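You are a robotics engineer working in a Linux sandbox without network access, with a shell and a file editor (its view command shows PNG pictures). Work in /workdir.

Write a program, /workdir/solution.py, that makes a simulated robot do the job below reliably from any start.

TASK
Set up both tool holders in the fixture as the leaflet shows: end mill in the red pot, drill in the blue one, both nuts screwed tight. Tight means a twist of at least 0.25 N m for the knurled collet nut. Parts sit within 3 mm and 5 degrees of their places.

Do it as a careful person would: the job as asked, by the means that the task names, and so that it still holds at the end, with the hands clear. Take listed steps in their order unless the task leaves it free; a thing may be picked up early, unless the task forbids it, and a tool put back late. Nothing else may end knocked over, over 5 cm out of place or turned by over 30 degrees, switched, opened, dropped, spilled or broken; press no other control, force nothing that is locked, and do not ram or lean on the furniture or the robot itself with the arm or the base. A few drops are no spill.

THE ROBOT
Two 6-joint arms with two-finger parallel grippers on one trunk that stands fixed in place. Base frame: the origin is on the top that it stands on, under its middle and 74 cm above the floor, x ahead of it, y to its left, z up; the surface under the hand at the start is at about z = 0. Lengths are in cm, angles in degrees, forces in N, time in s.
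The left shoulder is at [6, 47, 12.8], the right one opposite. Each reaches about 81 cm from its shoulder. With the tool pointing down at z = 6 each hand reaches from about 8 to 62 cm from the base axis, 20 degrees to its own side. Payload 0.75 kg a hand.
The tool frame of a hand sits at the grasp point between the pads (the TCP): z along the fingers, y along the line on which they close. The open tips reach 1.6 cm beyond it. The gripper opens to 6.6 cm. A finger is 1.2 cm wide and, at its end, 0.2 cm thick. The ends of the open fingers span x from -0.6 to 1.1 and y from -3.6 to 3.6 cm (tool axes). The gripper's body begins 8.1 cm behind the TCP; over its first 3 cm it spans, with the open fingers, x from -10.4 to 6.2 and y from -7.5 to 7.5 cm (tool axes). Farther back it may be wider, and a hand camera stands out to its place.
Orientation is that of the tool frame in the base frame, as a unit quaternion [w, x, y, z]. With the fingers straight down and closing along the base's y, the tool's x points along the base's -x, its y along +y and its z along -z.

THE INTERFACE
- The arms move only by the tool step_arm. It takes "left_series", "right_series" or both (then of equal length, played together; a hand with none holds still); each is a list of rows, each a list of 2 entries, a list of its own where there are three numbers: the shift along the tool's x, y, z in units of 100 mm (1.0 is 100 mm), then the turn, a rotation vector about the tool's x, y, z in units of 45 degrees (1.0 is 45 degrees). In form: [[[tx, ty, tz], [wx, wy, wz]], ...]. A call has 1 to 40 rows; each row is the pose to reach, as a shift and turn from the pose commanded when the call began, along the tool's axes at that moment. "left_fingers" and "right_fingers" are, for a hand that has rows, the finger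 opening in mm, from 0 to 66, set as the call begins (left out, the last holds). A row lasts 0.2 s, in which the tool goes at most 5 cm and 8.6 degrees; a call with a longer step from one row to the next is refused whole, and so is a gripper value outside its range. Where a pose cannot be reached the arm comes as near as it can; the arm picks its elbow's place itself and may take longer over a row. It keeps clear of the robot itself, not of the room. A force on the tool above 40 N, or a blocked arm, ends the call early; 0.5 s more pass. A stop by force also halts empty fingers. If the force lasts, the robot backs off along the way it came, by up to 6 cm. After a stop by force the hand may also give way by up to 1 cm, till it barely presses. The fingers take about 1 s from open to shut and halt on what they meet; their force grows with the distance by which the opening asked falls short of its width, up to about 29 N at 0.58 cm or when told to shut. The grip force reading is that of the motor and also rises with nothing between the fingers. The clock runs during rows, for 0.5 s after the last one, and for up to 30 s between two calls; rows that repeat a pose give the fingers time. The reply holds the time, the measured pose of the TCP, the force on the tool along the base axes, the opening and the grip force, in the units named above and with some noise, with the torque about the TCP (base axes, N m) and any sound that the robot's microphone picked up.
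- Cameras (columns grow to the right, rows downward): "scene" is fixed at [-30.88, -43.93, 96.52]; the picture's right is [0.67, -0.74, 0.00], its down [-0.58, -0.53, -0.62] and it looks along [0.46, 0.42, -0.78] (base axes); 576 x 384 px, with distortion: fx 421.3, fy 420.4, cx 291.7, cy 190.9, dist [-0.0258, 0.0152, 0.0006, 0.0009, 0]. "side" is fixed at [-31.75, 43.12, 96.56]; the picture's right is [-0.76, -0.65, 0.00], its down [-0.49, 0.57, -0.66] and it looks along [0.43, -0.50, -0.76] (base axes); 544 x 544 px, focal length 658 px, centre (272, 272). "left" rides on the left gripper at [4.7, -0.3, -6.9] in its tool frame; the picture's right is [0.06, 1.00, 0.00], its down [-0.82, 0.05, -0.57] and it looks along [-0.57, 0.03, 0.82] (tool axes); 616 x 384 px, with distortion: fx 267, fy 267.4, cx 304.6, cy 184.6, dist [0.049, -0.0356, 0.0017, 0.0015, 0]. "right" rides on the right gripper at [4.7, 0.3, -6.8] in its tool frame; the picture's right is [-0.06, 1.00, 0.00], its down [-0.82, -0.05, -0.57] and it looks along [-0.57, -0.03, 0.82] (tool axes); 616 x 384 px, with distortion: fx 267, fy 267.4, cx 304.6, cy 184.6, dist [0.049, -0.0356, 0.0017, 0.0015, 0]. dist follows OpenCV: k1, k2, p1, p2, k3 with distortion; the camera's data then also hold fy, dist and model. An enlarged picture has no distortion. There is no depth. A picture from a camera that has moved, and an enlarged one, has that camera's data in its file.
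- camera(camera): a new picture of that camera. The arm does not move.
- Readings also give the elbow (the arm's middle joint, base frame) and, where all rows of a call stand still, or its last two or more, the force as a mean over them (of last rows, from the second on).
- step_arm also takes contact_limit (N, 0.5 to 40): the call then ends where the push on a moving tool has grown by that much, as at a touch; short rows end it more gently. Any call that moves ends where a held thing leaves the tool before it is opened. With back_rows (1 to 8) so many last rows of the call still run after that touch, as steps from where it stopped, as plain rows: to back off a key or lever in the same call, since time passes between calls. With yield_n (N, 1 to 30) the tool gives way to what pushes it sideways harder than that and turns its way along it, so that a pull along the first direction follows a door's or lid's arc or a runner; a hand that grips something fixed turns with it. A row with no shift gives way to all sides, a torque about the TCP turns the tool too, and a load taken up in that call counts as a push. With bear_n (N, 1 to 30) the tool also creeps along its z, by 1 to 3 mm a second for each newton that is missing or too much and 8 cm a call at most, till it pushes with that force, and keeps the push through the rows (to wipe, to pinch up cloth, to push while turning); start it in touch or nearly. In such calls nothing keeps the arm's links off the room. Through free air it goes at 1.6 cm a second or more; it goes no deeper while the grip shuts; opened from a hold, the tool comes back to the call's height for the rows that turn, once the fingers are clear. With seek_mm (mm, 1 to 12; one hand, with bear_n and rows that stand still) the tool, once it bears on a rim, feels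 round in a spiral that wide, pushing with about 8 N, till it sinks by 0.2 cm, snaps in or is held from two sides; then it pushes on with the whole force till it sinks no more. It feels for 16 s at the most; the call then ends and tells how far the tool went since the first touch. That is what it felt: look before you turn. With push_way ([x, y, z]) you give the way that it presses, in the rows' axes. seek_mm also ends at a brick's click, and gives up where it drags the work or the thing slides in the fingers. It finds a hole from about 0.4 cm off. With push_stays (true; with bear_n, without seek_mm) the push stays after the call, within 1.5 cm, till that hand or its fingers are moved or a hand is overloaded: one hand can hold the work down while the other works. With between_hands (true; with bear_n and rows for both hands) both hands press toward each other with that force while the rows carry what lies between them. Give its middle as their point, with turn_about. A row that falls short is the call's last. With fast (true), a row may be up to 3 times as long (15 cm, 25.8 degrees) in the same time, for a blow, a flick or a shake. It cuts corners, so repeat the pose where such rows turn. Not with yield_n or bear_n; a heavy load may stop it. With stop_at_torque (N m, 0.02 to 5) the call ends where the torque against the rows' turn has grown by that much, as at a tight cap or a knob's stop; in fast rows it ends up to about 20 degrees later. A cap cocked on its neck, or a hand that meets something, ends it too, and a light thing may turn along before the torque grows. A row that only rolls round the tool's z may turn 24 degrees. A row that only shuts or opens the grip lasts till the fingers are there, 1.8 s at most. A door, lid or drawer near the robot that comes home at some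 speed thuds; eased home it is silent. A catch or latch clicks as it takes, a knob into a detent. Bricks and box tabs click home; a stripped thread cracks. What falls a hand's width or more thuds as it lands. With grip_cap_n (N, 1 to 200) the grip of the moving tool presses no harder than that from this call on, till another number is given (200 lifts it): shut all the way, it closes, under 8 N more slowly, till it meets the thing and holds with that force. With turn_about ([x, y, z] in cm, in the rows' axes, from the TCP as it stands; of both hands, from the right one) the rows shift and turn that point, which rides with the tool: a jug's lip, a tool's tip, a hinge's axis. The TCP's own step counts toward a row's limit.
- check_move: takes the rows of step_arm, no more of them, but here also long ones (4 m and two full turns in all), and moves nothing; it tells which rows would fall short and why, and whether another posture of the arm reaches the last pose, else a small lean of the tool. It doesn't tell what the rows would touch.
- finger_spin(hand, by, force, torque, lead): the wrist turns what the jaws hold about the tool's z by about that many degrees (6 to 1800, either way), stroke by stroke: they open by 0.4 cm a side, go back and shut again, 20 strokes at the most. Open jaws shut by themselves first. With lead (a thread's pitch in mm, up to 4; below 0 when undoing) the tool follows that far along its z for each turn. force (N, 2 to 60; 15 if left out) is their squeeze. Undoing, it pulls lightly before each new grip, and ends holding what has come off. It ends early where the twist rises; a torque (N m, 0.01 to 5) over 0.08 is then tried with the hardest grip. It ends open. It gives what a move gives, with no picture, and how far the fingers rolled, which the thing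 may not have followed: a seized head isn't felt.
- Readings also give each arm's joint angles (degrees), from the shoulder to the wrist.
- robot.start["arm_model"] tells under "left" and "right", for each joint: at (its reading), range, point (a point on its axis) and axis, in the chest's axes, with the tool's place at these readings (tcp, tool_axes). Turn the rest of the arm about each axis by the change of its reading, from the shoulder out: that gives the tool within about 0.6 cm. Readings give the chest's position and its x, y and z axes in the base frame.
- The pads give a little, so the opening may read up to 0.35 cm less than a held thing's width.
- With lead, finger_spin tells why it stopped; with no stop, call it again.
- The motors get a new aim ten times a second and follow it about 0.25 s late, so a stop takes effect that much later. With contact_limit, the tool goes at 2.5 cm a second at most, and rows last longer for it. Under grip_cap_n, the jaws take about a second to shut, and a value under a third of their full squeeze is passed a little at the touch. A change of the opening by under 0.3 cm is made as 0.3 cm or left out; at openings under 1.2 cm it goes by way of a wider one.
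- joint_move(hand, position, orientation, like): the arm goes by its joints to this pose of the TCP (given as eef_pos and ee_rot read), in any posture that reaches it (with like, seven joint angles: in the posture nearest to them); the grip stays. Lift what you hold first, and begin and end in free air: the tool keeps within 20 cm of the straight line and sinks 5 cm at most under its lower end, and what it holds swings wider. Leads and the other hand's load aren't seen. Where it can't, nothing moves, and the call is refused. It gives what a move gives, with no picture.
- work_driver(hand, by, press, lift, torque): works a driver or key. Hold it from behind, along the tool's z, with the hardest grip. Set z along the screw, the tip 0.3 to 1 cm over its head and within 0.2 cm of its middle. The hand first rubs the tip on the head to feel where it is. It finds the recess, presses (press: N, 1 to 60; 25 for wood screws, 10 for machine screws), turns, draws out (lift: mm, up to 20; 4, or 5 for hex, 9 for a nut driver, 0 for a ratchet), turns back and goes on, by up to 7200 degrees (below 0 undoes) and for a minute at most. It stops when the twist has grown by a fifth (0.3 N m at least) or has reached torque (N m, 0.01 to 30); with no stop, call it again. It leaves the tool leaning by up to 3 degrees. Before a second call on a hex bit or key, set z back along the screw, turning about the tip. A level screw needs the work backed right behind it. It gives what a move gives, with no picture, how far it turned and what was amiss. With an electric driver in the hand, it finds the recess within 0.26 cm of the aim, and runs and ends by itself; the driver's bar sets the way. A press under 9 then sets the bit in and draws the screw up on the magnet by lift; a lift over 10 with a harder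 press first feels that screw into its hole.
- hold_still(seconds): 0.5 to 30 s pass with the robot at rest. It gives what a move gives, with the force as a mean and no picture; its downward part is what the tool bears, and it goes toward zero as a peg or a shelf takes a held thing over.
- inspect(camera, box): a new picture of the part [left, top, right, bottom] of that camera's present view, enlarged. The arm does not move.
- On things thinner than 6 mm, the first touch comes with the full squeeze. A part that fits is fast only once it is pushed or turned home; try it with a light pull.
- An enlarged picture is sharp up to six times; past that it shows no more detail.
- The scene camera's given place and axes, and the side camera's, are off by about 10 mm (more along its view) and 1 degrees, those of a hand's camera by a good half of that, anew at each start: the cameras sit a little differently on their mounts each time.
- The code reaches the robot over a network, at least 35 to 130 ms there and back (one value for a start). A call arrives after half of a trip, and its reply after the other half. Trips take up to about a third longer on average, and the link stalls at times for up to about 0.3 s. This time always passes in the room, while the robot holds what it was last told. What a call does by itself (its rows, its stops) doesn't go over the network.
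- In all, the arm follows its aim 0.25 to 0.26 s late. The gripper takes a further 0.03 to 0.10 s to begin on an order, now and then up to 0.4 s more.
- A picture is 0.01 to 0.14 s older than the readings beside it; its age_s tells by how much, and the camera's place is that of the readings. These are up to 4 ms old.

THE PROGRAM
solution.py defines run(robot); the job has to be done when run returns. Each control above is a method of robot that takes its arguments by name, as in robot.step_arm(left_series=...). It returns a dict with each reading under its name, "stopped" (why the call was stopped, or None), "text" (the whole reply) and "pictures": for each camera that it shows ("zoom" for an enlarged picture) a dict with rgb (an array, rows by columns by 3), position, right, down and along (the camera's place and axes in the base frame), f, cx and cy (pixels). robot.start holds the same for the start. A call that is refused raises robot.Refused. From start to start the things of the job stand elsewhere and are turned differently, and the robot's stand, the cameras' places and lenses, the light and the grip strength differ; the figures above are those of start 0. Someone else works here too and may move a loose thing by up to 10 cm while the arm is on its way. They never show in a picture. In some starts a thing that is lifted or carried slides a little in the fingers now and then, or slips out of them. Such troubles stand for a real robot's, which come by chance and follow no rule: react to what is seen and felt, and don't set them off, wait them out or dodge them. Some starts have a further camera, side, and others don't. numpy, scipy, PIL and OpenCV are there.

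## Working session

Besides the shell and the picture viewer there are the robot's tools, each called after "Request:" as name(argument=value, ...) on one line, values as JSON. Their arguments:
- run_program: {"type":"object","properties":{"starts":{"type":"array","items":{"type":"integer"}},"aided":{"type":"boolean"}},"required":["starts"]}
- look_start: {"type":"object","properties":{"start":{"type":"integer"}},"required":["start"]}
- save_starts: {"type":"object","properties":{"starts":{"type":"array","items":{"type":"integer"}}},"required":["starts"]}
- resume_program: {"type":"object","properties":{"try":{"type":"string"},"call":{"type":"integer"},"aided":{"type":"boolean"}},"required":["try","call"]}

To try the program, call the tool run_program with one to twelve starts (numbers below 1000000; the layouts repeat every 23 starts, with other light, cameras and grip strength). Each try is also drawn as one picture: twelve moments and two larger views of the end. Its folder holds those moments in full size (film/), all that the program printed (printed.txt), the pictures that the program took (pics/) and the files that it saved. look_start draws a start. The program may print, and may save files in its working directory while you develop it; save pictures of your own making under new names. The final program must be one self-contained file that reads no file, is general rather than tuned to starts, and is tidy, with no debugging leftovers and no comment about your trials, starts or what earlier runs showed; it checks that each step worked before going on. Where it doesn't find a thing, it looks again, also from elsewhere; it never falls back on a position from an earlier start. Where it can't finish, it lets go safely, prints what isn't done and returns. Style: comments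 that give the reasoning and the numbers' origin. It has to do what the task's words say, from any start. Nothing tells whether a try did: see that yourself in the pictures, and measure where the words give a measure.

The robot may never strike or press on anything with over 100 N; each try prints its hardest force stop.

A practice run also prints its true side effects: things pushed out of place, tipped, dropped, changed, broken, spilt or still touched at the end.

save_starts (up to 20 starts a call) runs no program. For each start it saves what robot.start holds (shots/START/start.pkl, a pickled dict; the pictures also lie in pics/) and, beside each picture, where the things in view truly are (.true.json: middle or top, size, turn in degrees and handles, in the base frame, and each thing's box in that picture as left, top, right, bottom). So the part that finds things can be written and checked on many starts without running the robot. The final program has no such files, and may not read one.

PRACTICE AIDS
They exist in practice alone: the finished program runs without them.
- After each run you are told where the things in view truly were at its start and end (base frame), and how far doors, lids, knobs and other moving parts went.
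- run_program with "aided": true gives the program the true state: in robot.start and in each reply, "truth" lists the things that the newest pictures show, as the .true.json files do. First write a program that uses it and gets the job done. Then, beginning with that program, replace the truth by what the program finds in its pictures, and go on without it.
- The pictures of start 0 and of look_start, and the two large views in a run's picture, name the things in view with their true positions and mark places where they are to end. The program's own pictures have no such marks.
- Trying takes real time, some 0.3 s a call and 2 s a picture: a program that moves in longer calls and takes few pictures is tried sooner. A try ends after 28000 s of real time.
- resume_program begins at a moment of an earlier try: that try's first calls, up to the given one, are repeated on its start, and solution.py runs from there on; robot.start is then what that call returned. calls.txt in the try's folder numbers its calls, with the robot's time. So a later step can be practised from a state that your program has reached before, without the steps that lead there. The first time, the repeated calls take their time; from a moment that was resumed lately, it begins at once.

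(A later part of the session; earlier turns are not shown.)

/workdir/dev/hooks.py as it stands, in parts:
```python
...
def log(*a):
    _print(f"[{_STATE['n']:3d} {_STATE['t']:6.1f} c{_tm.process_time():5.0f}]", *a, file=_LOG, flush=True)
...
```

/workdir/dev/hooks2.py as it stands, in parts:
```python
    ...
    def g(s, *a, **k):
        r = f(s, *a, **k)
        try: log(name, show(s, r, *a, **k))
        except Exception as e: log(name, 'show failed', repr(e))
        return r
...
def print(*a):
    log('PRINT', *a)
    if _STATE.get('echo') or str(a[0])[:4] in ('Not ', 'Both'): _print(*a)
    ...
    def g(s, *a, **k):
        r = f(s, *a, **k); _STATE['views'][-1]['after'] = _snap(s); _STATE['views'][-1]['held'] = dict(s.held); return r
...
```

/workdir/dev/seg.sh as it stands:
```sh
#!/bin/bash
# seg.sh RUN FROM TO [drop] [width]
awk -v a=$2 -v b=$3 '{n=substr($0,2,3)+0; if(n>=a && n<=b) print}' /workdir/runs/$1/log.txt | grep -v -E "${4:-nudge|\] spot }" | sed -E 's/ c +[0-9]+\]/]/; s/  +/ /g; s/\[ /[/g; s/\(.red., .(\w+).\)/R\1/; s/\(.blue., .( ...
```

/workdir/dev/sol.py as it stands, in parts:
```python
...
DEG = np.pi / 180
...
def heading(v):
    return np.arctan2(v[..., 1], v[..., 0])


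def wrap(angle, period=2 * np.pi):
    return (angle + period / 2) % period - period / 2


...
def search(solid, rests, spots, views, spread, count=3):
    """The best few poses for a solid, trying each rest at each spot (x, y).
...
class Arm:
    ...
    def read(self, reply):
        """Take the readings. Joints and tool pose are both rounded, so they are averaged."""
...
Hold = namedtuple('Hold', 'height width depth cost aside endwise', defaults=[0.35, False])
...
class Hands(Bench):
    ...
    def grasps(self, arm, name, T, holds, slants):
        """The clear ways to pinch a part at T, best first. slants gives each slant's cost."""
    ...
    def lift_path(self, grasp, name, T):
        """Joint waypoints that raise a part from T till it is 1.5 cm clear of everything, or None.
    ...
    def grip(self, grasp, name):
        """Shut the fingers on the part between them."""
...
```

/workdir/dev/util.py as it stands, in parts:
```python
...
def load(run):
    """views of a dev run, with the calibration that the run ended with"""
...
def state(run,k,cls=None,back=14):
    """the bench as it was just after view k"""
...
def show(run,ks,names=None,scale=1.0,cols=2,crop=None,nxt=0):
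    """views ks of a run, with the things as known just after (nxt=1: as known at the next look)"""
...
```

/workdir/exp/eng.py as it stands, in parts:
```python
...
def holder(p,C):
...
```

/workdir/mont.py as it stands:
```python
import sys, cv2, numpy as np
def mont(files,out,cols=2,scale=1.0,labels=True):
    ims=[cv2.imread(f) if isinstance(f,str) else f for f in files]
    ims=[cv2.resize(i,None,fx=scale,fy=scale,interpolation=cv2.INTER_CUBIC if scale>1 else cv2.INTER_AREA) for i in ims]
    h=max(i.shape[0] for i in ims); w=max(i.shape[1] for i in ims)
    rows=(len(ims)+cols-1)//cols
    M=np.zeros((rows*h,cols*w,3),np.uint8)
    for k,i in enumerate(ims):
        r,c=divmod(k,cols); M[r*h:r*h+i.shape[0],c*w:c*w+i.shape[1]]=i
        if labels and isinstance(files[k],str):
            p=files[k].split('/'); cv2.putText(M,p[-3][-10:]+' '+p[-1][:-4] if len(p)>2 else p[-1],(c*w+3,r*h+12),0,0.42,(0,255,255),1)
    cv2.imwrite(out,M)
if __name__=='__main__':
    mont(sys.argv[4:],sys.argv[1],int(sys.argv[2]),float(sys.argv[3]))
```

```bash
cd /workdir; bash dev/seg.sh 035_start56 26 44 "nudge|\] spot " 200; echo; bash dev/seg.sh 035_start62 203 222 "nudge|\] spot " 200
```

```text
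[26 110.3] settle 0.05 miss [0.03 0.02 0.1 ] n 1
[27 111.5] fingers [0] -> 2.76 32.7 z 3.27
[28 114.1] go l v 8 tcp [16.25 10.52 12.23] err [0.03 -0.03 -0.04] dq [0.15 0.1 -0.08 -0.22 -0.01 0.38] F [0. 1. -12.] M -0.03
[29 114.1] look 12 left tcp [16.32 10.6 12.28] q [-77. 17. 89. 6. 87. -154.] anch False (0.0, 0, 0.0)
[29 114.1] measure foot [5.77 0.02 1.8 ] slant 79.3 side -0.2 | [15.37 5.56 9.08] tilt 64.7 alike 1* w 2.69 TRUE d [0.19 0.2 -0.44] tilt 135
[30 120.1] go l v 15 tcp [31.91 31.74 9.78] err [-0.22 0.01 -0.23] dq [-0.23 0.33 0.13 0.12 0.28 -0.13] F [1. -1. -1.] M -0.06
[31 120.1] look 13 left tcp [31.97 31.77 9.74] q [-26. -2. 118. -7. 68. -55.] anch False (0.0, 0, 0.0)
[31 120.1] measure foot [1.87 -0.04 -2.46] slant 148.7 side -0.2 | [30.92 30.9 12.51] tilt 159.6 alike 1* w 2.33 TRUE d [0.11 -0.08 1.84] tilt 177
[32 123.7] !! step_arm stopped in row 11 (left hand): the force on the tool passed its limit at 45 N (the readings are from after the stop); the commanded pose is now the measured one []
[32 123.7] go l v 6 tcp [26.86 28.11 6.05] err [0.67 -0.74 3.33] dq [0.53 -3.63 -3.53 -0.89 5.82 -0.45] F [-2. -1. -11.] M -0.03
[32 123.7] PRINT the left arm was stopped (stopped in row 11 (left hand): the force on the tool passed its limit at 45 N (the readings are from after the stop); the commanded pose is now the measured 
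[33 124.5] fingers [0] -> 2.15 32.7 z 6.16
[34 126.5] go l v 5 tcp [27.22 27.88 9.8 ] err [0.35 -0.21 0.65] dq [0.19 -0.53 -0.83 -0.18 0.38 -0.18] F [0. -0. -12.] M 0.01
[35 126.5] look 14 left tcp [27.31 27.88 9.83] q [-35. -7. 124. -10. 64. -63.] anch False (0.0, 0, 0.0)
[35 126.5] measure foot [3.13 -0.01 -1.37] slant 121.7 side -0.3 | [25.06 26.24 11.82] tilt 133.6 alike 1* w 2.1 TRUE d [-0.39 -0.32 1.43] tilt 167
[36 130.9] !! step_arm stopped in row 9 (left hand): the held thing left the tool; the commanded pose is now the measured one []
[36 130.9] go l v 15 tcp [29.97 30.42 15.68] err [0.28 0.06 5.88] dq [0.21 -4.92 -6.63 -0.62 9.81 3.83] F [1. -2. 1.] M 0.06
[36 130.9] PRINT the left arm was stopped (stopped in row 9 (left hand): the held thing left the tool; the commanded pose is now the measured one)
[37 131.7] fingers [0] -> 0.0 24.4 z 15.67
[38 132.7] fingers [0.4] -> 0.4 0.0 z 15.67
[39 133.9] fingers [3.8] -> 3.8 0.1 z 15.67
[39 133.9] PRINT the holder for the red pot slipped out of the fingers
[40 134.9] fingers [4.8] -> 4.8 0.1 z 15.65
[41 137.2] go l v 10 tcp [28.55 27.81 21.66] err [-0.04 0.01 -0.35] dq [0.19 0.42 0.2 -0.35 -0.01 0.42] F [-4. 7. -4.] M -0.1
[42 140.3] go l v 20 tcp [22.8 18.13 20.82] err [0.06 -0.09 -0.27] dq [0.2 0.56 -0.18 -0.3 0.06 0.08] F [-3. 10. -3.] M 0.0
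[43 140.3] look 15 left tcp [22.84 18.11 20.75] q [-66. 16. 79. 11. 116. -86.] anch False (0.0, 0, 0.0)
[44 143.9] go l v 20 tcp [36.96 30.93 18.6 ] err [-0.05 -0.1 -0.54] dq [-0.07 0.72 0.19 -0.2 -0.07 -0.09] F [4. -5. 3.] M 0.12

[203 465.3] look 64 right tcp [19.66 -27.96 8.07] q [57. -16. 137. -2. 56. 1.] anch False (0.5, 12, 0.05)
[203 465.3] measure foot [0.92 0.01 4.48] slant 9.2 side -0.0 | [19.13 -28.7 3.59] tilt 9.2 alike 1* w 0.68 TRUE d [0.3 -0.13 0.16] tilt 0
[204 470.4] go r v 15 tcp [-2.84 -31.15 7.94] err [0.07 0.08 -0.07] dq [-0.21 -0.09 0.13 -0.07 -0.36 0.18] F [1. 1. 4.] M 0.02
[205 470.4] look 65 right tcp [-2.79 -31.16 7.94] q [108. -11. 136. 11. 73. 27.] anch False (0.0, 0, 0.0)
[205 470.4] measure foot [0.18 0.01 4.41] slant -1.1 side 0.1 | [-3.32 -33.09 4. ] tilt 23.5 alike 2* w 0.68 TRUE d [0.5 -0.49 -0.06] tilt 24
[206 474.5] go r v 6 tcp [-2.24 -28.92 1.6 ] err [-0.1 -0.31 0.51] dq [0.27 -1.1 0.17 0.12 1.13 -0.06] F [5. -10. 31.] M 0.02
[207 475.8] fingers [1.] -> 0.96 0.1 z 1.60
[208 476.6] !! step_arm stopped in row 1 (right hand): the force on the tool passed its limit at 42 N (the readings are from after the stop); the commanded pose is now the measured one []
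[208 476.6] fingers [1.8] -> 1.38 0.1 z 1.61
[209 478.6] go r v 10 tcp [-1.06 -26.15 7.75] err [-0.01 -0.06 -0.18] dq [0.18 0.41 0.04 -0.12 -0.05 0.11] F [-0. -0. -6.] M -0.04
[209 478.6] put_down Bcutter [-3.41 -32.91 0.4 ] tilt 90.0
[209 478.6] PRINT EXPERIMENT put down
[210 481.2] go r v 20 tcp [1.06 -28.27 23.42] err [-0.1 -0.04 -0.17] dq [0.33 0.05 0.29 -0.02 -0.24 0.48] F [-0. 0. -6.] M -0.1
[211 481.2] look 66 right tcp [1.1 -28.23 23.45] q [96. -19. 111. 10. 103. -1.] anch True (0.92, 155, 0.07)
[212 486.3] go r v 20 tcp [-6.24 -23.4 14.77] err [0.06 -0.08 0.16] dq [-0.03 -0.18 -0. -0. 0.35 -0.02] F [5. -7. -0.] M -0.08
[213 486.3] look 67 right tcp [-6.26 -23.39 14.77] q [123. 11. 101. -6. 104. -56.] anch False (0.0, 0, 0.0)
[213 486.3] find Bcutter [-1.69 -28.9 0.4 ] [-2.78 -32.85 0.4 ] tilt 90.0
[213 486.3] choose Bcutter True None
[213 486.3] choose Bcutter False right (3.5, 0.8, 0.1) open 2.8 foot [3.8 0. 2.11] slant 80.0 side 0.0
[214 493.9] go r v 20.0 tcp [-1.75 -27.48 8.72] err [-0.03 0.14 0.01] dq [-0.05 0.18 -0.21 0. -0.08 -0.24] F [-3. 7. 0.] M 0.07
[215 493.9] look 68 right tcp [-1.71 -27.49 8.7 ] q [111. -14. 134. 2. 66. 33.] anch True (0.92, 64, 0.04)
[215 493.9] confirm True [-3.05 -32.7 0.4 ] tilt 90.0 (0.55, 168, 0.14) TRUE d [0.42 -0.45 0. ] tilt 90
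[216 496.6] go r v 7 tcp [-2.04 -28.71 1.97] err [-0.06 -0.02 -0.04] dq [0.36 0.29 -0.17 -0.25 0.15 0.22] F [1. 1. 4.] M 0.07
[216 496.6] settle 0.08 miss [0.05 -0.01 -0.15] n 0
[217 498.1] go r v 2 tcp [-2.08 -28.75 1.73] err [-0.04 -0.03 0.41] dq [0.02 -0.89 -0.15 0.1 0.88 -0.04] F [3. -2. 31.] M 0.03
[217 498.1] lower 0.65 short 0.41 tcp [-2.08 -28.75 1.73] F [2.6, -2.0, 31.4]
[218 499.3] fingers [0] -> 0.68 32.9 z 1.67
[219 501.1] go r v 8 tcp [-2.51 -28.47 4.57] err [0.27 0.08 -0.1 ] dq [-0.7 -0. 0.23 -0.07 -0.31 0.33] F [0. 0. -8.] M -0.01
[220 501.1] look 69 right tcp [-2.45 -28.42 4.59] q [112. -11. 140. 4. 55. 35.] anch False (0.0, 0, 0.0)
[220 501.1] measure foot [3.71 0.03 2.14] slant 79.6 side -0.4 | [-3.62 -32.26 3.08] tilt 89.0 alike 1* w 0.68 TRUE d [0.41 -0.56 0.15] tilt 90
[221 509.7] go r v 15 tcp [26.43 -4.91 8.79] err [-0.06 0.02 -0.05] dq [-0.06 -0.09 0.29 0.39 -0.39 -0.37] F [1. 2. 3.] M -0.01
[222 509.7] look 70 right tcp [26.46 -4.94 8.8 ] q [63. 19. 92. 5. 57. 146.] anch True (0.79, 110, 0.09)
[222 509.7] measure foot [3.56 0.01 2.35] slant 79.0 side -0.2 | [26.21 -1.01 7.14] tilt 89.5 alike 1* w 0.68 TRUE d [0.03 0.01 0.33] tilt 91
```

```bash
cd /workdir; bash dev/seg.sh 035_start52 130 152 "nudge" 200; echo; bash dev/seg.sh 035_start62 355 380 "nudge" 200
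```

```text
[130 339.7] look 38 right tcp [13.94 -29.39 7.84] q [66. -23. 143. -2. 63. 2.] anch False (0.72, 25, 0.04)
[130 339.7] measure foot [0.2 -0.01 4.07] slant -0.1 side 0.3 | [13.84 -29.58 3.77] tilt 0.2 alike 1* w 2.4 TRUE d [-0.63 0.18 0.03] tilt 0
[131 343.5] go r v 15 tcp [2.97 -24.9 10.99] err [-0.07 -0.11 -0.08] dq [0.15 0.01 0.16 0.09 0.04 0.37] F [0. 0. 4.] M 0.01
[132 343.5] look 39 right tcp [2.94 -24.88 10.96] q [97. -20. 134. -1. 69. 15.] anch True (0.94, 174, 0.09)
[132 343.5] measure foot [0.2 -0.01 4.08] slant -0.1 side 0.4 | [2.9 -25.11 6.88] tilt 0.5 alike 2* w 2.38 TRUE d [-0.59 0.29 0.02] tilt 0
[133 347.3] go r v 6 tcp [3.1 -25.24 4.05] err [-0.26 0.63 0.6 ] dq [0.49 -0.76 -0.77 -0.04 -0.02 0.14] F [-4. 8. 12.] M -0.04
[134 348.7] fingers [2.7] -> 2.68 0.3 z 3.77
[135 349.8] fingers [3.5] -> 3.48 0.0 z 3.74
[136 351.8] go r v 10 tcp [3.33 -25.66 10.7 ] err [-0.04 0.11 -0.03] dq [0.1 0.3 -0.17 -0.03 -0.08 -0.03] F [-1. 1. -8.] M 0.03
[136 351.8] put_down Bcollet [3.42 -25.99 0. ] tilt 0.3
[136 351.8] PRINT EXPERIMENT put down
[136 351.8] spot Bcollet False None None
[137 354.5] go r v 20 tcp [3.31 -31.11 25.14] err [0.03 -0.09 0.06] dq [0.02 -0.25 0.01 -0.12 0.09 0.03] F [0. 1. -5.] M -0.08
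[138 354.5] look 40 right tcp [3.37 -31.15 25.16] q [84. -33. 117. 10. 106. -10.] anch True (0.86, 244, 0.04)
[138 354.5] spot Bcollet False (array([3.27, -25.48, 1.86]), 2) None
[139 358.0] go r v 20 tcp [11.2 -27.38 14.99] err [-0.06 0.01 -0.06] dq [0.25 0.23 -0.04 -0.08 0.07 0.08] F [1. 1. 5.] M 0.1
[140 358.0] look 41 right tcp [11.24 -27.4 14.96] q [58. -13. 124. 16. 94. -42.] anch True (0.97, 223, 0.07)
[140 358.0] spot Bcollet True (array([3.17, -25.46, 1.7 ]), 0) (0.65, 394, 0.04)
[140 358.0] find Bcollet [3.17 -25.46 1.7 ] [3.17 -25.46 0. ] tilt 0.0
[140 358.0] choose Bcollet True right (2.75, 2.53, 0.5) open 4.5 foot [0.35 0. 3.85] slant 0.0 side 0.0
[141 363.9] go r v 20.0 tcp [3.22 -25.02 10.73] err [0.05 0.09 -0.12] dq [-0.08 0.24 0.06 -0.1 -0.36 -0.05] F [0. 1. 5.] M -0.01
[142 363.9] look 42 right tcp [3.24 -25. 10.7 ] q [97. -20. 135. -2. 69. 3.] anch True (0.93, 164, 0.09)
[142 363.9] confirm True [3.2 -25.43 -0.05] tilt 0.1 (0.61, 189, 0.01) TRUE d [-0.6 0.22 0.05] tilt 0
[143 366.6] go r v 7 tcp [3.06 -25.09 4.19] err [-0.13 -0.02 0.19] dq [0.45 -0.19 -0.3 -0.16 0.67 0.62] F [0. 1. 5.] M -0.06
[144 367.6] settle 0.04 miss [0. 0.04 -0. ] n 1
[145 369.1] fingers [0] -> 0.0 19.4 z 3.68
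[145 369.1] PRINT the fingers missed the collet for the blue pot
[146 370.5] fingers [4.5] -> 4.56 0.0 z 3.65
[147 372.8] go r v 10 tcp [3.18 -24.99 10.75] err [-0.01 -0.01 0.09] dq [0.07 -0.19 -0.03 -0.05 0.1 -0.21] F [0. 1. -7.] M 0.0
[147 372.8] spot Bcollet False None None
[148 375.5] go r v 20 tcp [6.32 -31.31 25.81] err [-0.11 -0. -0. ] dq [0.24 -0.33 0.16 0.08 -0.31 0.46] F [-1. 1. -6.] M -0.12
[149 375.5] look 43 right tcp [6.37 -31.33 25.81] q [69. -28. 114. 15. 114. -17.] anch True (0.96, 311, 0.1)
[149 375.5] spot Bcollet False (array([3.42, -19.09, 3.22]), 1) None
[150 378.9] go r v 20 tcp [11.81 -23.48 18.03] err [-0.15 0.02 -0.02] dq [0.37 0.02 0.01 -0.05 0.01 0.2 ] F [0. 2. 4.] M 0.1
[151 378.9] look 44 right tcp [11.84 -23.49 17.98] q [57. -14. 118. 22. 92. -48.] anch True (0.91, 173, 0.05)
[151 378.9] spot Bcollet False (array([3.27, -18.37, 1.81]), 2) None
[152 382.8] go r v 20 tcp [5.66 -26.67 13.04] err [-0.02 0.04 0.02] dq [-0.19 0.29 -0.21 0.31 0.24 -0.19] F [3. 6. 4.] M 0.03

[355 765.7] fingers [2.2] -> 2.08 0.1 z 1.58
[356 767.9] go r v 10 tcp [-2.13 -21.49 7.98] err [0.11 -0.06 0.07] dq [-0.14 -0.22 0.15 -0.08 0.06 -0.19] F [-0. -1. -7.] M -0.06
[356 767.9] put_down Rcutter [-3.62 -28.5 0.6 ] tilt 90.0
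[356 767.9] PRINT EXPERIMENT put down
[356 767.9] spot Rcutter False None None
[357 772.1] go r v 20 tcp [-5.27 -21.39 23.61] err [0.03 -0. -0.03] dq [-0.05 -0.12 0.15 -0.04 -0.18 -0.24] F [2. -9. -4.] M -0.08
[358 772.1] look 109 right tcp [-5.23 -21.42 23.59] q [103. -3. 96. 18. 104. 73.] anch True (0.84, 267, 0.11)
[358 772.1] spot Rcutter False (array([-3.04, -24.1 , 0.53]), 90) None
[359 775.9] go r v 20 tcp [-7.83 -28.33 14.93] err [0.1 0.03 0.02] dq [-0.18 -0.04 0.02 -0.04 0.09 -0.29] F [-6. 7. 2.] M -0.1
[360 775.9] look 110 right tcp [-7.8 -28.3 14.95] q [134. -13. 120. -8. 82. 64.] anch True (0.87, 349, 0.07)
[360 775.9] spot Rcutter True (array([-2.98, -24.18, 0.73]), 98) (0.68, 406, 0.02)
[360 775.9] find Rcutter [-2.98 -24.18 0.73] [-3.72 -28.22 1.34] tilt 98.4
[360 775.9] choose Rcutter True right (3.5, 1.2, 0.1) open 3.2 foot [-2.94 0. 2.7 ] slant -70.0 side 0.0
[361 785.2] go r v 20.0 tcp [-2.44 -21.08 8.45] err [0.07 0.05 -0.03] dq [0.08 0.03 -0.06 -0.35 -0.06 0.3 ] F [0. 3. 4.] M 0.02
[362 785.2] look 111 right tcp [-2.44 -21.08 8.49] q [103. 9. 112. 8. 82. -160.] anch False (0.0, 0, 0.0)
[362 785.2] confirm False [-3.72 -28.22 1.34] tilt 98.4 (0.43, 185, 0.35) TRUE d [0.58 4.98 -0.13] tilt 90
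[362 785.2] PRINT the end mill is no longer where it was
[362 785.2] spot Rcutter False None None
[363 789.8] go r v 20 tcp [-3.93 -16.1 25.14] err [0.06 -0.06 0.07] dq [-0.1 -0.27 0.13 0.11 -0.09 -0.09] F [-0. 1. -5.] M 0.1
[364 789.8] look 112 right tcp [-3.96 -16.08 25.17] q [121. -3. 91. -20. 95. -84.] anch False (0.85, 26, 0.06)
[364 789.8] spot Rcutter False (array([-2.5 , -14.14, 0.32]), 100) None
[365 793.7] go r v 20 tcp [2.5 -19.17 13.47] err [-0.04 -0.03 -0.06] dq [0.46 0.07 -0.02 -0.62 -0.02 0.63] F [-1. 9. 2.] M 0.06
[366 793.7] look 113 right tcp [2.47 -19.13 13.49] q [91. -18. 128. 12. 57. -109.] anch False (0.0, 0, 0.0)
[366 793.7] spot Rcutter True (array([-2.26, -14.14, 0.62]), 99) (0.71, 433, 0.03)
[366 793.7] find Rcutter [-2.26 -14.14 0.62] [-2.37 -18.24 1.26] tilt 98.9
[366 793.7] choose Rcutter True None
[366 793.7] choose Rcutter False right (3.5, 1.2, 0.1) open 3.2 foot [3.64 0. 0.3 ] slant 110.0 side 0.0
[367 802.3] go r v 20.0 tcp [-2.54 -16.14 9.13] err [0.04 -0.07 0.01] dq [0.05 -0.1 0.09 -0.13 0.12 -0.04] F [-0. 2. 5.] M -0.05
[368 802.3] look 114 right tcp [-2.51 -16.15 9.12] q [111. -6. 126. -9. 48. 25.] anch True (0.86, 84, 0.13)
[368 802.3] confirm True [-3.11 -18.01 1.5 ] tilt 102.3 (0.78, 216, 0.11) TRUE d [0.14 -0.81 -0.02] tilt 90
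[369 805.2] go r v 7 tcp [-2.84 -14.44 2.58] err [-0.05 0.05 0.09] dq [-0.07 0.01 -0.27 0.35 0.31 -0.04] F [-1. 1. 4.] M -0.05
[369 805.2] settle 0.14 miss [0.07 -0.02 -0.29] n 0
[370 806.4] fingers [0] -> 0.98 33.3 z 2.51
[371 808.2] !! step_arm stopped in row 4 (right hand): the held thing left the tool; the commanded pose is now the measured one []
[371 808.2] go r v 8 tcp [-2.79 -14.37 4.49] err [-0.01 0.06 -1.02] dq [0.06 1.24 0.79 -0.43 -2.12 0.82] F [-0. 2. 1.] M -0.05
[371 808.2] PRINT the right arm was stopped (stopped in row 4 (right hand): the held thing left the tool; the commanded pose is now the measured one)
[372 809.0] fingers [0] -> 0.0 26.2 z 4.48
[373 809.9] fingers [0.4] -> 0.4 0.1 z 4.48
[374 811.3] fingers [2.2] -> 2.2 0.1 z 4.48
[374 811.3] PRINT the end mill slipped out of the fingers
[375 812.3] fingers [3.2] -> 3.2 0.1 z 4.48
[376 814.3] go r v 10 tcp [-3.28 -15.41 11.16] err [-0.04 -0.12 -0.26] dq [0.07 0.37 0.07 0.15 0.13 -0.36] F [1. 1. -7.] M 0.03
[376 814.3] spot Rcutter False None None
[377 818.4] go r v 20 tcp [-4.57 -23.57 25. ] err [0. 0.02 -0.27] dq [-0.3 0.25 0.17 0.38 -0.21 -0.13] F [-0. 2. -7.] M 0.12
[378 818.4] look 115 right tcp [-4.57 -23.53 25.02] q [141. -16. 109. -34. 94. -23.] anch True (0.87, 346, 0.05)
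[378 818.4] spot Rcutter False (array([-8.43, -13.47, 0.48]), 94) None
[379 822.3] go r v 20 tcp [-16.65 -21.12 12.98] err [-0.02 -0.04 -0. ] dq [0.16 0.19 -0.12 -0.17 0.28 0.18] F [9. -6. -1.] M -0.06
[380 822.3] look 116 right tcp [-16.64 -21.07 13. ] q [147. 15. 97. -27. 89. 45.] anch True (0.85, 296, 0.09)
[380 822.3] spot Rcutter True (array([-8.1 , -12.94, 0.6 ]), 90) (0.65, 433, 0.1)
[380 822.3] find Rcutter [-8.1 -12.94 0.6 ] [-8.72 -17.04 0.6 ] tilt 90.0
[380 822.3] choose Rcutter True None
[380 822.3] choose Rcutter False right (3.5, 1.2, 0.1) open 3.2 foot [3.8 0. 0.89] slant 100.0 side 0.0
```

```bash
cd /workdir/dev; bash seg.sh 035_start56 20 26 "nudge|\] spot " 200; python3 - <<'E'
from util import *
cv2.imwrite('/tmp/a.png',show('035_start56',[11,12,13,14],['holder'],1.0,2))
E
```

```text
[20 75.6] go r v 20 tcp [17.26 -30.73 15.91] err [-0.04 -0. 0.05] dq [0.08 -0.25 0.06 -0.02 -0.06 -0.03] F [7. 4. 2.] M 0.06
[21 75.6] look 10 right tcp [17.22 -30.77 15.95] q [35. -16. 126. 18. 93. -79.] anch True (0.88, 148, 0.14)
[21 75.6] find Bcollet [8.42 -24.62 2.5 ] [8.42 -24.62 0.8 ] tilt 0.0
[21 75.6] find Rcutter [23.18 -22.8 4.95] [23.18 -22.8 0.8 ] tilt 0.0
[21 75.6] find Bcutter [20.65 -29.33 4.9 ] [20.65 -29.33 0.8 ] tilt 0.0
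[21 75.6] find Rnut [17.2 -20.47 3.28] [17.2 -20.47 2.08] tilt 0.0
[21 75.6] find Bnut [14.66 -27.04 3.28] [14.66 -27.04 2.08] tilt 0.0
[21 75.6] choose Rholder True None
[21 75.6] CHECKPOINT red_holder call 21
[21 75.6] choose Rholder True None
[21 75.6] choose Rholder False left (5.5, 2.8, 0.7) open 4.8 foot [5.77 0. 1.86] slant 80.0 side 0.0
[22 101.6] go r v 20.0 tcp [40.8 -43.73 30.43] err [0. 0. -0.09] dq [0.11 0.02 0.15 -0.2 -0.08 0.22] F [-11. -1. -9.] M 0.05
[23 105.9] go l v 20.0 tcp [16.42 8.8 10.27] err [0.13 0.25 -0.05] dq [0.27 -0.29 0.58 -0.02 -0.18 -0.05] F [0. -2. 4.] M 0.05
[24 105.9] look 11 left tcp [16.5 8.86 10.28] q [-77. 21. 86. 5. 87. -156.] anch False (0.0, 0, 0.0)
[24 105.9] confirm True [15.34 5.48 0.16] tilt 65.7 (0.82, 277, 0.15) TRUE d [0.29 0.02 0.28] tilt 65
[25 109.3] go l v 7 tcp [16.13 10.28 3.59] err [-0.1 -0.2 0.01] dq [-0.33 0.24 -0.41 0.21 0.14 -0.47] F [0. -2. 3.] M 0.0
[26 110.3] settle 0.05 miss [0.03 0.02 0.1 ] n 1
```

View /tmp/a.png

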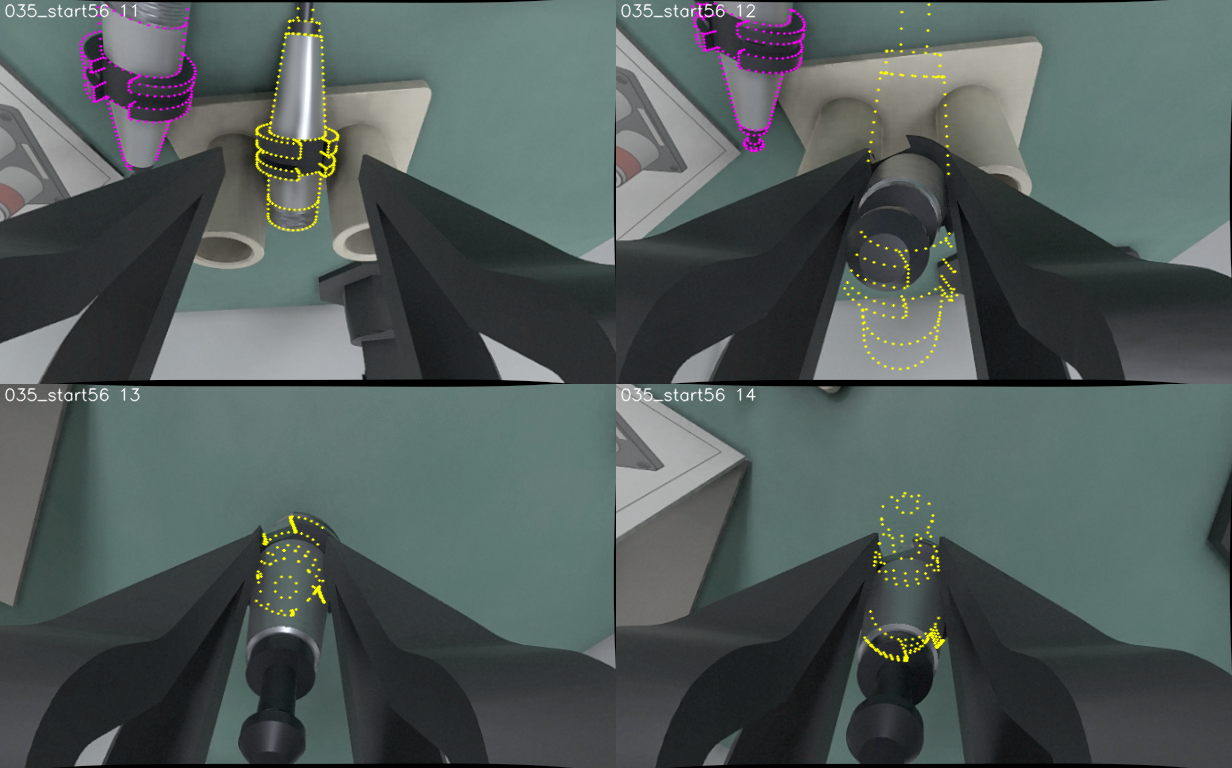

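```bash
cd /workdir; for f in runs/02[5-9]_start*/log.txt runs/03*_start*/log.txt; do r=$(echo $f | cut -d/ -f2); grep -A14 -E "choose \('(red|blue)', 'holder'\) False (left|right)" $f | grep -E "choose.*False (left|right)|measure|put_down|PRINT" | sed -E 's/ c +[0-9]+\]/]/; s/  +/ /g; s/\[ /[/g; s/\(.red., .(\w+).\)/R\1/; s/\(.blue., .(\w+).\)/B\1/' | awk -v r=$r '/choose/{printf "\n%s %s", r, $0; next} /measure/{match($0,/slant [-0-9.]+/); s=substr($0,RSTART+6,RLENGTH-6); match($0,/tilt [0-9.]+ alike/); t=substr($0,RSTART+5,RLENGTH-11); printf " | s%s t%s T%s", s, t, $NF; next} /PRINT/{printf " !"}' ; done | sed -E 's/\[[0-9 .]+\] choose //; s/ foot \[[^]]*\]//; s/ side -?0.0//; s/holder False//; s/ open [0-9.]+//' | cut -c1-170
```

```text
025_start0 B left (8.2, 4.6, 0.6) slant -100.0 | s-99.6 t T77 | s-99.5 t T90
025_start1 R left (8.2, 4.6, 1.0) slant -110.0 | s-109.5 t T90 | s-109.2 t T89
025_start10 R left (5.5, 2.8, 0.7) slant 80.0 | s128.4 t T148 !
025_start8 R left (8.2, 4.6, 0.6) slant -80.0 | s-79.9 t T77 | s-80.0 t T91
025_start8 B left (8.2, 4.6, 1.0) slant -100.0 | s-100.3 t T83 | s-96.9 t T87
025_start9 B left (10.3, 3.2, 0.8) slant 80.0 | s61.8 t T70 | s61.5 t T89
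025_start9 R left (8.2, 4.6, 1.0) slant -110.0 | s-109.1 t T90 | s-109.0 t T89
026_start0 B left (8.2, 4.6, 0.6) slant -100.0 | s-100.1 t77.0 T77 | s-100.1 t89.8 T89
026_start0 R left (8.2, 4.6, 0.6) slant 90.0 | s89.3 t89.9 T90 | s89.4 t89.9 T90
026_start10 R left (8.2, 4.6, 0.6) slant 90.0 | s89.0 t93.4 T94 | s89.0 t90.5 T91
026_start10 B left (5.5, 2.8, 0.7) slant 80.0 | s t T[] | s t Tone)
026_start10 B left (10.3, 3.2, 0.8) slant 40.0 !
026_start9 B left (10.3, 3.2, 0.8) slant 80.0 | s66.7 t77.5 T77 | s67.0 t90.7 T89
026_start9 R left (8.2, 4.6, 1.0) slant -110.0 | s t T[] | s t Tone)
026_start9 R left (8.2, 4.6, 1.0) slant -100.0 | s-99.5 t89.4 T90 | s-99.5 t89.8 T90
028_start1 R left (8.2, 4.6, 1.0) slant -110.0 | s-111.3 t89.8 T90 | s-111.5 t90.4 T90
028_start11 B left (6.1, 3.0, 0.7) slant -100.0 | s-100.9 t90.5 T90 | s-101.0 t89.9 T90
028_start8 B left (8.2, 4.6, 1.0) slant -100.0 | s t T[] | s t Tone)
028_start8 B left (8.2, 4.6, 1.0) slant -100.0 | s-100.2 t92.4 T92 | s t Tthud'] | s t Tone)
029_start12 R left (10.3, 3.2, 0.8) slant 70.0 !
029_start13 B right (8.2, 4.6, 1.0) slant 90.0 !
029_start13 B right (6.1, 3.0, 0.7) slant -90.0 | s-90.1 t76.3 T76 | s-90.2 t90.1 T90
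029_start13 R left (8.2, 4.6, 1.0) slant -90.0 | s-90.3 t89.9 T90
029_start14 R left (8.2, 4.6, 0.6) slant 110.0 | s110.7 t90.7 T90 | s110.7 t89.7 T89
029_start15 R left (8.2, 4.6, 1.0) slant 110.0 | s110.6 t89.7 T90 | s110.5 t89.6 T90
029_start16 B left (8.2, 4.6, 0.6) slant -90.0 | s-90.4 t83.0 T83 | s-90.3 t89.4 T90
029_start16 B left (10.3, 3.2, 0.8) slant -70.0 !
029_start16 R left (8.2, 4.6, 1.0) slant 100.0 | s100.0 t75.6 T76
029_start16 R left (10.3, 3.2, 0.8) slant 60.0 | s42.5 t73.0 T61 ! | s43.0 t73.3 T60
029_start17 R left (8.2, 4.6, 1.0) slant -90.0 | s-89.7 t89.5 T89 | s-89.7 t89.8 T90
030_start19 B left (10.3, 3.2, 0.8) slant 50.0 ! ! !
030_start19 B left (10.3, 3.2, 0.8) slant 80.0 !
030_start19 B left (10.3, 3.2, 0.8) slant 50.0 | s37.2 t76.8 T78 | s37.1 t62.1 T63
030_start19 R left (6.1, 3.0, 0.7) slant -120.0 | s-121.5 t86.7 T86 | s-121.6 t96.2 T96
030_start19 R left (8.2, 4.6, 1.0) slant -100.0 | s-100.4 t89.6 T90
030_start19 R left (8.2, 4.6, 0.6) slant -100.0 | s-100.1 t90.0 T90 | s-100.0 t89.9 T90
030_start35 R left (10.3, 3.2, 0.8) slant 70.0 !
030_start35 R left (10.3, 3.2, 0.8) slant 50.0 | s1.2 t48.6 T44 | s-0.7 t24.3 T25
030_start37 R left (8.2, 4.6, 0.6) slant 110.0 | s110.5 t90.3 T90 | s110.5 t90.2 T90
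030_start38 R left (8.2, 4.6, 1.0) slant 110.0 | s95.5 t75.9 T76
030_start38 R left (10.3, 3.2, 0.8) slant 90.0 | s57.7 t65.2 T65 | s11.3 t36.1 T37
030_start39 B left (8.2, 4.6, 0.6) slant -90.0 | s-89.4 t82.6 T83 | s-89.3 t89.6 T90
030_start39 R left (8.2, 4.6, 1.0) slant -90.0 | s-90.2 t75.1 T76 | s-90.3 t89.6 T90
031_start32 B left (10.3, 3.2, 0.8) slant 80.0 | s1.7 t12.2 T12 | s-8.1 t16.5 T16
031_start32 R left (8.2, 4.6, 1.0) slant -100.0 | s-91.7 t81.7 T82 | s-91.7 t89.8 T90
031_start33 B left (5.5, 2.8, 0.7) slant 80.0 | s t T[] | s t Tone) !
031_start33 B left (8.2, 4.6, 0.6) slant -140.0 | s-140.4 t179.9 T179 | s-140.4 t115.3 T116
033_start32 B left (10.3, 3.2, 0.8) slant 80.0 | s1.5 t11.9 T12 | s-7.3 t17.8 T18
033_start32 R left (8.2, 4.6, 1.0) slant -100.0 | s-100.4 t89.5 T90 | s-100.4 t89.6 T90
033_start35 R left (10.3, 3.2, 0.8) slant 70.0 !
033_start35 R left (10.3, 3.2, 0.8) slant 50.0 | s-26.9 t22.8 T38 | s-25.9 t50.5 T32 | s t T[]
033_start36 R left (8.2, 4.6, 1.0) slant -100.0 | s-100.3 t89.8 T90 | s-100.3 t89.9 T90
033_start39 B left (8.2, 4.6, 0.6) slant -90.0 | s-90.2 t83.2 T83 | s-90.2 t89.9 T90
033_start39 R left (8.2, 4.6, 1.0) slant 100.0 | s101.1 t75.7 T76 | s101.2 t89.9 T90
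033_start40 R left (8.2, 4.6, 1.0) slant -90.0 | s-89.9 t90.1 T90 | s-89.8 t89.5 T90
034_start47 R left (8.2, 4.6, 1.0) slant -110.0 | s-109.2 t88.8 T89 | s t T[] | s t Tone)
034_start47 R left (8.2, 4.6, 1.0) slant -120.0 | s-120.2 t89.9 T90 | s-120.3 t95.4 T95
034_start60 R left (8.2, 4.6, 0.6) slant 110.0 | s109.8 t89.5 T90
034_start61 R left (8.2, 4.6, 1.0) slant 110.0 | s110.8 t90.2 T90 | s110.8 t89.9 T89
034_start65 R left (6.1, 3.0, 0.7) slant -120.0 | s-123.4 t86.7 T85
035_start56 R left (5.5, 2.8, 0.7) slant 80.0 | s79.3 t64.7 T135 | s148.7 t159.6 T177
035_start56 B left (8.2, 4.6, 0.6) slant 90.0 | s89.3 t93.7 T94 | s89.6 t89.9 T90
035_start58 B left (10.3, 3.2, 0.8) slant 70.0 !
035_start58 B left (10.3, 3.2, 0.8) slant 50.0 | s-20.0 t27.7 T44 | s-20.5 t45.8 T28
035_start62 B left (8.2, 4.6, 0.6) slant -90.0 | s-90.0 t82.9 T83 | s-89.9 t89.6 T90
035_start62 R left (8.2, 4.6, 1.0) slant 100.0 | s101.1 t76.1 T76 | s101.2 t90.0 T89
```

```bash
cd /workdir/dev; cat > t77.py <<'E'
from util import *
import re
for run,k in (('035_start56',10),('031_start33',None),('026_start10',None)):
    b,R=load(run)
    if k is None:
        txt=open(f'/workdir/runs/{run}/log.txt').read(); n=int(re.search(r'\[ *(\d+) .*\] choose \(.\w+., .holder.\) False left \(5.5',txt).group(1))
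        k=max(i for i,r in enumerate(R['views']) if r['n']<=n)
    h,R=state(run,k,Job,1)
    name=min([n for n in h.things if n[1]=='holder'],key=lambda n:np.linalg.norm(h.things[n].middle-(16.6,11.3,3.1)))
    T=h.things[name].T; print(run,name,T[:3,3],'x axis',T[:3,0],'z',T[:3,2], 'stand',h.things['stand'].T[:3,3],heading(h.things['stand'].T[:3,0])/DEG)
    for hold in [Hold(8.2,4.6,.3,0),Hold(7.5,4.6,.6,0),Hold(7.5,4.6,.3,0),Hold(7.2,4.6,.5,0),Hold(7.2,4.6,.3,0),Hold(6.1,3.0,.7,0),Hold(6.1,3.0,.4,0),Hold(5.9,2.9,.7,0),Hold(5.7,2.85,.7,0),Hold(5.5,2.8,1.1,0),Hold(8.2,1.98,-1.8,0,endwise=True)]:
        sl={s*DEG:0 for s in range(-170,181,10) if abs(wrap(s,180))>35} if not hold.endwise else {0:0}
        for arm in (h.left,h.right):
            G=list(h.grasps(arm,name,T,[hold],sl))
            if G: print('  ',tuple(hold)[:3],arm.side,len(G),sorted({(round(np.arctan2(-g.grip[0,2],-g.grip[2,2])/DEG),round(g.opening,1)) for g in G})[:8], 'lift',sum(h.lift_path(g,name,T) is not None for g in G[:5]), 'dir',(-G[0].grip[2,:3]).round(2))
E
time python3 t77.py
```

```text
035_start56 ('blue', 'holder') [15.39  5.37  0.29] x axis [-0.94  0.26 -0.23] z [0.14 0.9  0.42] stand [16.73 15.45  0.01] 90.35183167240095
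   (8.2, 4.6, 0.3) left 3 [(90, 5.2), (90, 5.8)] lift 3 dir [-0.59  0.81 -0.  ]
   (8.2, 4.6, 0.3) right 3 [(90, 5.2), (90, 5.8)] lift 3 dir [-0.5   0.87 -0.  ]
   (7.5, 4.6, 0.6) left 16 [(-70, 6.6), (80, 5.2), (80, 5.8), (80, 6.6), (90, 5.2), (90, 5.8), (90, 6.6)] lift 5 dir [-0.59  0.81 -0.  ]
   (7.5, 4.6, 0.6) right 15 [(80, 5.2), (80, 5.8), (80, 6.6), (90, 5.2), (90, 5.8), (90, 6.6)] lift 5 dir [-0.59  0.81 -0.  ]
   (7.5, 4.6, 0.3) left 22 [(-80, 5.2), (-70, 6.6), (80, 5.2), (80, 5.8), (80, 6.6), (90, 5.2), (90, 5.8), (90, 6.6)] lift 5 dir [-0.5   0.87 -0.  ]
   (7.5, 4.6, 0.3) right 20 [(80, 5.2), (80, 5.8), (80, 6.6), (90, 5.2), (90, 5.8), (90, 6.6)] lift 5 dir [-0.5   0.87 -0.  ]
   (7.2, 4.6, 0.5) left 21 [(-80, 5.2), (-80, 5.8), (-70, 5.8), (-70, 6.6), (80, 5.8), (80, 6.6), (90, 5.2), (90, 5.8)] lift 5 dir [-0.31  0.95 -0.  ]
   (7.2, 4.6, 0.5) right 20 [(80, 5.2), (80, 5.8), (80, 6.6), (90, 5.2), (90, 5.8), (90, 6.6)] lift 5 dir [-0.31  0.95 -0.  ]
   (7.2, 4.6, 0.3) left 23 [(-80, 5.2), (-80, 5.8), (-70, 5.8), (-70, 6.6), (80, 5.2), (80, 5.8), (80, 6.6), (90, 5.2)] lift 5 dir [-0.31  0.95 -0.  ]
   (7.2, 4.6, 0.3) right 20 [(80, 5.2), (80, 5.8), (80, 6.6), (90, 5.2), (90, 5.8), (90, 6.6)] lift 5 dir [-0.31  0.95 -0.  ]
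   (5.9, 2.9, 0.7) left 9 [(90, 3.5), (90, 4.1), (90, 4.9)] lift 5 dir [-0.21  0.98 -0.  ]
   (5.9, 2.9, 0.7) right 9 [(90, 3.5), (90, 4.1), (90, 4.9)] lift 5 dir [-0.21  0.98 -0.  ]
   (5.7, 2.85, 0.7) left 20 [(80, 3.5), (80, 4.0), (80, 4.8), (90, 3.5), (90, 4.0), (90, 4.8)] lift 5 dir [-0.3   0.94  0.17]
   (5.7, 2.85, 0.7) right 20 [(80, 3.5), (80, 4.0), (80, 4.8), (90, 3.5), (90, 4.0), (90, 4.8)] lift 5 dir [-0.3   0.94  0.17]
   (5.5, 2.8, 1.1) left 9 [(-70, 3.4), (-70, 4.0), (-70, 4.8), (90, 3.4), (90, 4.0)] lift 5 dir [-0.29  0.89  0.34]
   (5.5, 2.8, 1.1) right 3 [(-70, 3.4), (90, 3.4), (90, 4.0)] lift 3 dir [-0.1   0.99 -0.  ]
   (8.2, 1.98, -1.8) left 15 [(0, 2.6), (0, 3.2), (0, 4.0)] lift 5 dir [-0.31  0.95  0.  ]
   (8.2, 1.98, -1.8) right 15 [(0, 2.6), (0, 3.2), (0, 4.0)] lift 5 dir [-0.31  0.95  0.  ]
031_start33 ('blue', 'holder') [15.2   5.65  0.2 ] x axis [-0.42 -0.33  0.84] z [0.14 0.9  0.42] stand [16.62 15.77 -0.  ] 90.06310316056742
   (8.2, 4.6, 0.3) left 3 [(90, 5.2), (90, 5.8)] lift 3 dir [ 0.74  0.67 -0.  ]
   (8.2, 4.6, 0.3) right 3 [(90, 5.2), (90, 5.8)] lift 3 dir [ 0.74  0.67 -0.  ]
   (7.5, 4.6, 0.6) left 15 [(80, 5.2), (80, 5.8), (80, 6.6), (90, 5.2), (90, 5.8), (90, 6.6)] lift 5 dir [ 0.74  0.67 -0.  ]
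   (7.5, 4.6, 0.6) right 15 [(80, 5.2), (80, 5.8), (80, 6.6), (90, 5.2), (90, 5.8), (90, 6.6)] lift 5 dir [ 0.74  0.67 -0.  ]
   (7.5, 4.6, 0.3) left 21 [(-80, 5.2), (-70, 6.6), (80, 5.8), (80, 6.6), (90, 5.2), (90, 5.8), (90, 6.6)] lift 5 dir [ 0.74  0.67 -0.  ]
   (7.5, 4.6, 0.3) right 20 [(80, 5.8), (80, 6.6), (90, 5.2), (90, 5.8), (90, 6.6)] lift 5 dir [ 0.74  0.67 -0.  ]
   (7.2, 4.6, 0.5) left 22 [(-80, 5.8), (-80, 6.6), (-70, 5.8), (-70, 6.6), (80, 5.2), (80, 5.8), (80, 6.6), (90, 5.2)] lift 5 dir [ 0.81  0.59 -0.  ]
   (7.2, 4.6, 0.5) right 20 [(80, 5.8), (80, 6.6), (90, 5.2), (90, 5.8), (90, 6.6)] lift 5 dir [ 0.91  0.41 -0.  ]
   (7.2, 4.6, 0.3) left 22 [(-80, 5.8), (-70, 5.8), (-70, 6.6), (80, 5.2), (80, 5.8), (80, 6.6), (90, 5.2), (90, 5.8)] lift 5 dir [ 0.91  0.41 -0.  ]
   (7.2, 4.6, 0.3) right 20 [(80, 5.2), (80, 5.8), (80, 6.6), (90, 5.2), (90, 5.8), (90, 6.6)] lift 5 dir [ 0.91  0.41 -0.  ]
   (5.7, 2.85, 0.7) left 20 [(80, 3.5), (80, 4.0), (80, 4.8)] lift 5 dir [0.9  0.4  0.17]
   (5.7, 2.85, 0.7) right 20 [(80, 3.5), (80, 4.0), (80, 4.8)] lift 5 dir [0.9  0.4  0.17]
   (5.5, 2.8, 1.1) left 6 [(-70, 3.4), (-70, 4.0), (-70, 4.8)] lift 5 dir [0.86 0.38 0.34]
   (8.2, 1.98, -1.8) left 15 [(0, 2.6), (0, 3.2), (0, 4.0)] lift 5 dir [0.91 0.41 0.  ]
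   (8.2, 1.98, -1.8) right 15 [(0, 2.6), (0, 3.2), (0, 4.0)] lift 5 dir [0.91 0.41 0.  ]
026_start10 ('blue', 'holder') [14.55  5.02  0.32] x axis [ 0.46  0.3  -0.84] z [0.13 0.91 0.4 ] stand [15.82 15.21 -0.04] 91.03201575215698
   (8.2, 4.6, 0.3) left 1 [(90, 5.2)] lift 1 dir [-0.74 -0.67 -0.  ]
   (8.2, 4.6, 0.3) right 1 [(90, 5.2)] lift 1 dir [-0.74 -0.67 -0.  ]
   (7.5, 4.6, 0.6) left 14 [(80, 6.6), (90, 5.2), (90, 5.8), (90, 6.6)] lift 5 dir [-0.67 -0.74 -0.  ]
   (7.5, 4.6, 0.6) right 14 [(80, 6.6), (90, 5.2), (90, 5.8), (90, 6.6)] lift 5 dir [-0.74 -0.67 -0.  ]
   (7.5, 4.6, 0.3) left 22 [(-80, 5.2), (-80, 5.8), (80, 5.2), (80, 5.8), (80, 6.6), (90, 5.2), (90, 5.8), (90, 6.6)] lift 5 dir [-0.74 -0.67 -0.  ]
   (7.5, 4.6, 0.3) right 20 [(80, 5.2), (80, 5.8), (80, 6.6), (90, 5.2), (90, 5.8), (90, 6.6)] lift 5 dir [-0.74 -0.67 -0.  ]
   (7.2, 4.6, 0.5) left 23 [(-80, 5.2), (-80, 5.8), (-80, 6.6), (-70, 6.6), (80, 5.2), (80, 6.6), (90, 5.2), (90, 5.8)] lift 5 dir [-0.85 -0.49  0.17]
   (7.2, 4.6, 0.5) right 20 [(80, 5.2), (80, 5.8), (80, 6.6), (90, 5.2), (90, 5.8), (90, 6.6)] lift 5 dir [-0.74 -0.67 -0.  ]
   (7.2, 4.6, 0.3) left 24 [(-80, 5.2), (-80, 5.8), (-80, 6.6), (-70, 6.6), (80, 5.2), (80, 5.8), (80, 6.6), (90, 5.2)] lift 5 dir [-0.87 -0.5  -0.  ]
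   (7.2, 4.6, 0.3) right 20 [(80, 5.2), (80, 5.8), (80, 6.6), (90, 5.2), (90, 5.8), (90, 6.6)] lift 5 dir [-0.87 -0.5  -0.  ]
   (5.9, 2.9, 0.7) left 3 [(90, 3.5), (90, 4.1), (90, 4.9)] lift 3 dir [-0.98 -0.21 -0.  ]
   (5.9, 2.9, 0.7) right 3 [(90, 3.5), (90, 4.1), (90, 4.9)] lift 3 dir [-0.98 -0.21 -0.  ]
   (5.7, 2.85, 0.7) left 21 [(80, 3.5), (80, 4.0), (80, 4.8), (90, 4.0), (90, 4.8)] lift 5 dir [-0.9  -0.4   0.17]
   (5.7, 2.85, 0.7) right 20 [(80, 3.5), (80, 4.0), (80, 4.8), (90, 4.0), (90, 4.8)] lift 5 dir [-0.9  -0.4   0.17]
   (5.5, 2.8, 1.1) left 8 [(-70, 3.4), (-70, 4.0), (-70, 4.8)] lift 5 dir [-0.86 -0.38  0.34]
   (8.2, 1.98, -1.8) left 14 [(0, 2.6), (0, 3.2), (0, 4.0)] lift 5 dir [-0.87 -0.5   0.  ]
   (8.2, 1.98, -1.8) right 14 [(0, 2.6), (0, 3.2), (0, 4.0)] lift 5 dir [-0.87 -0.5   0.  ]
real	0m35.573s
user	1m1.914s
sys	0m0.237s
```

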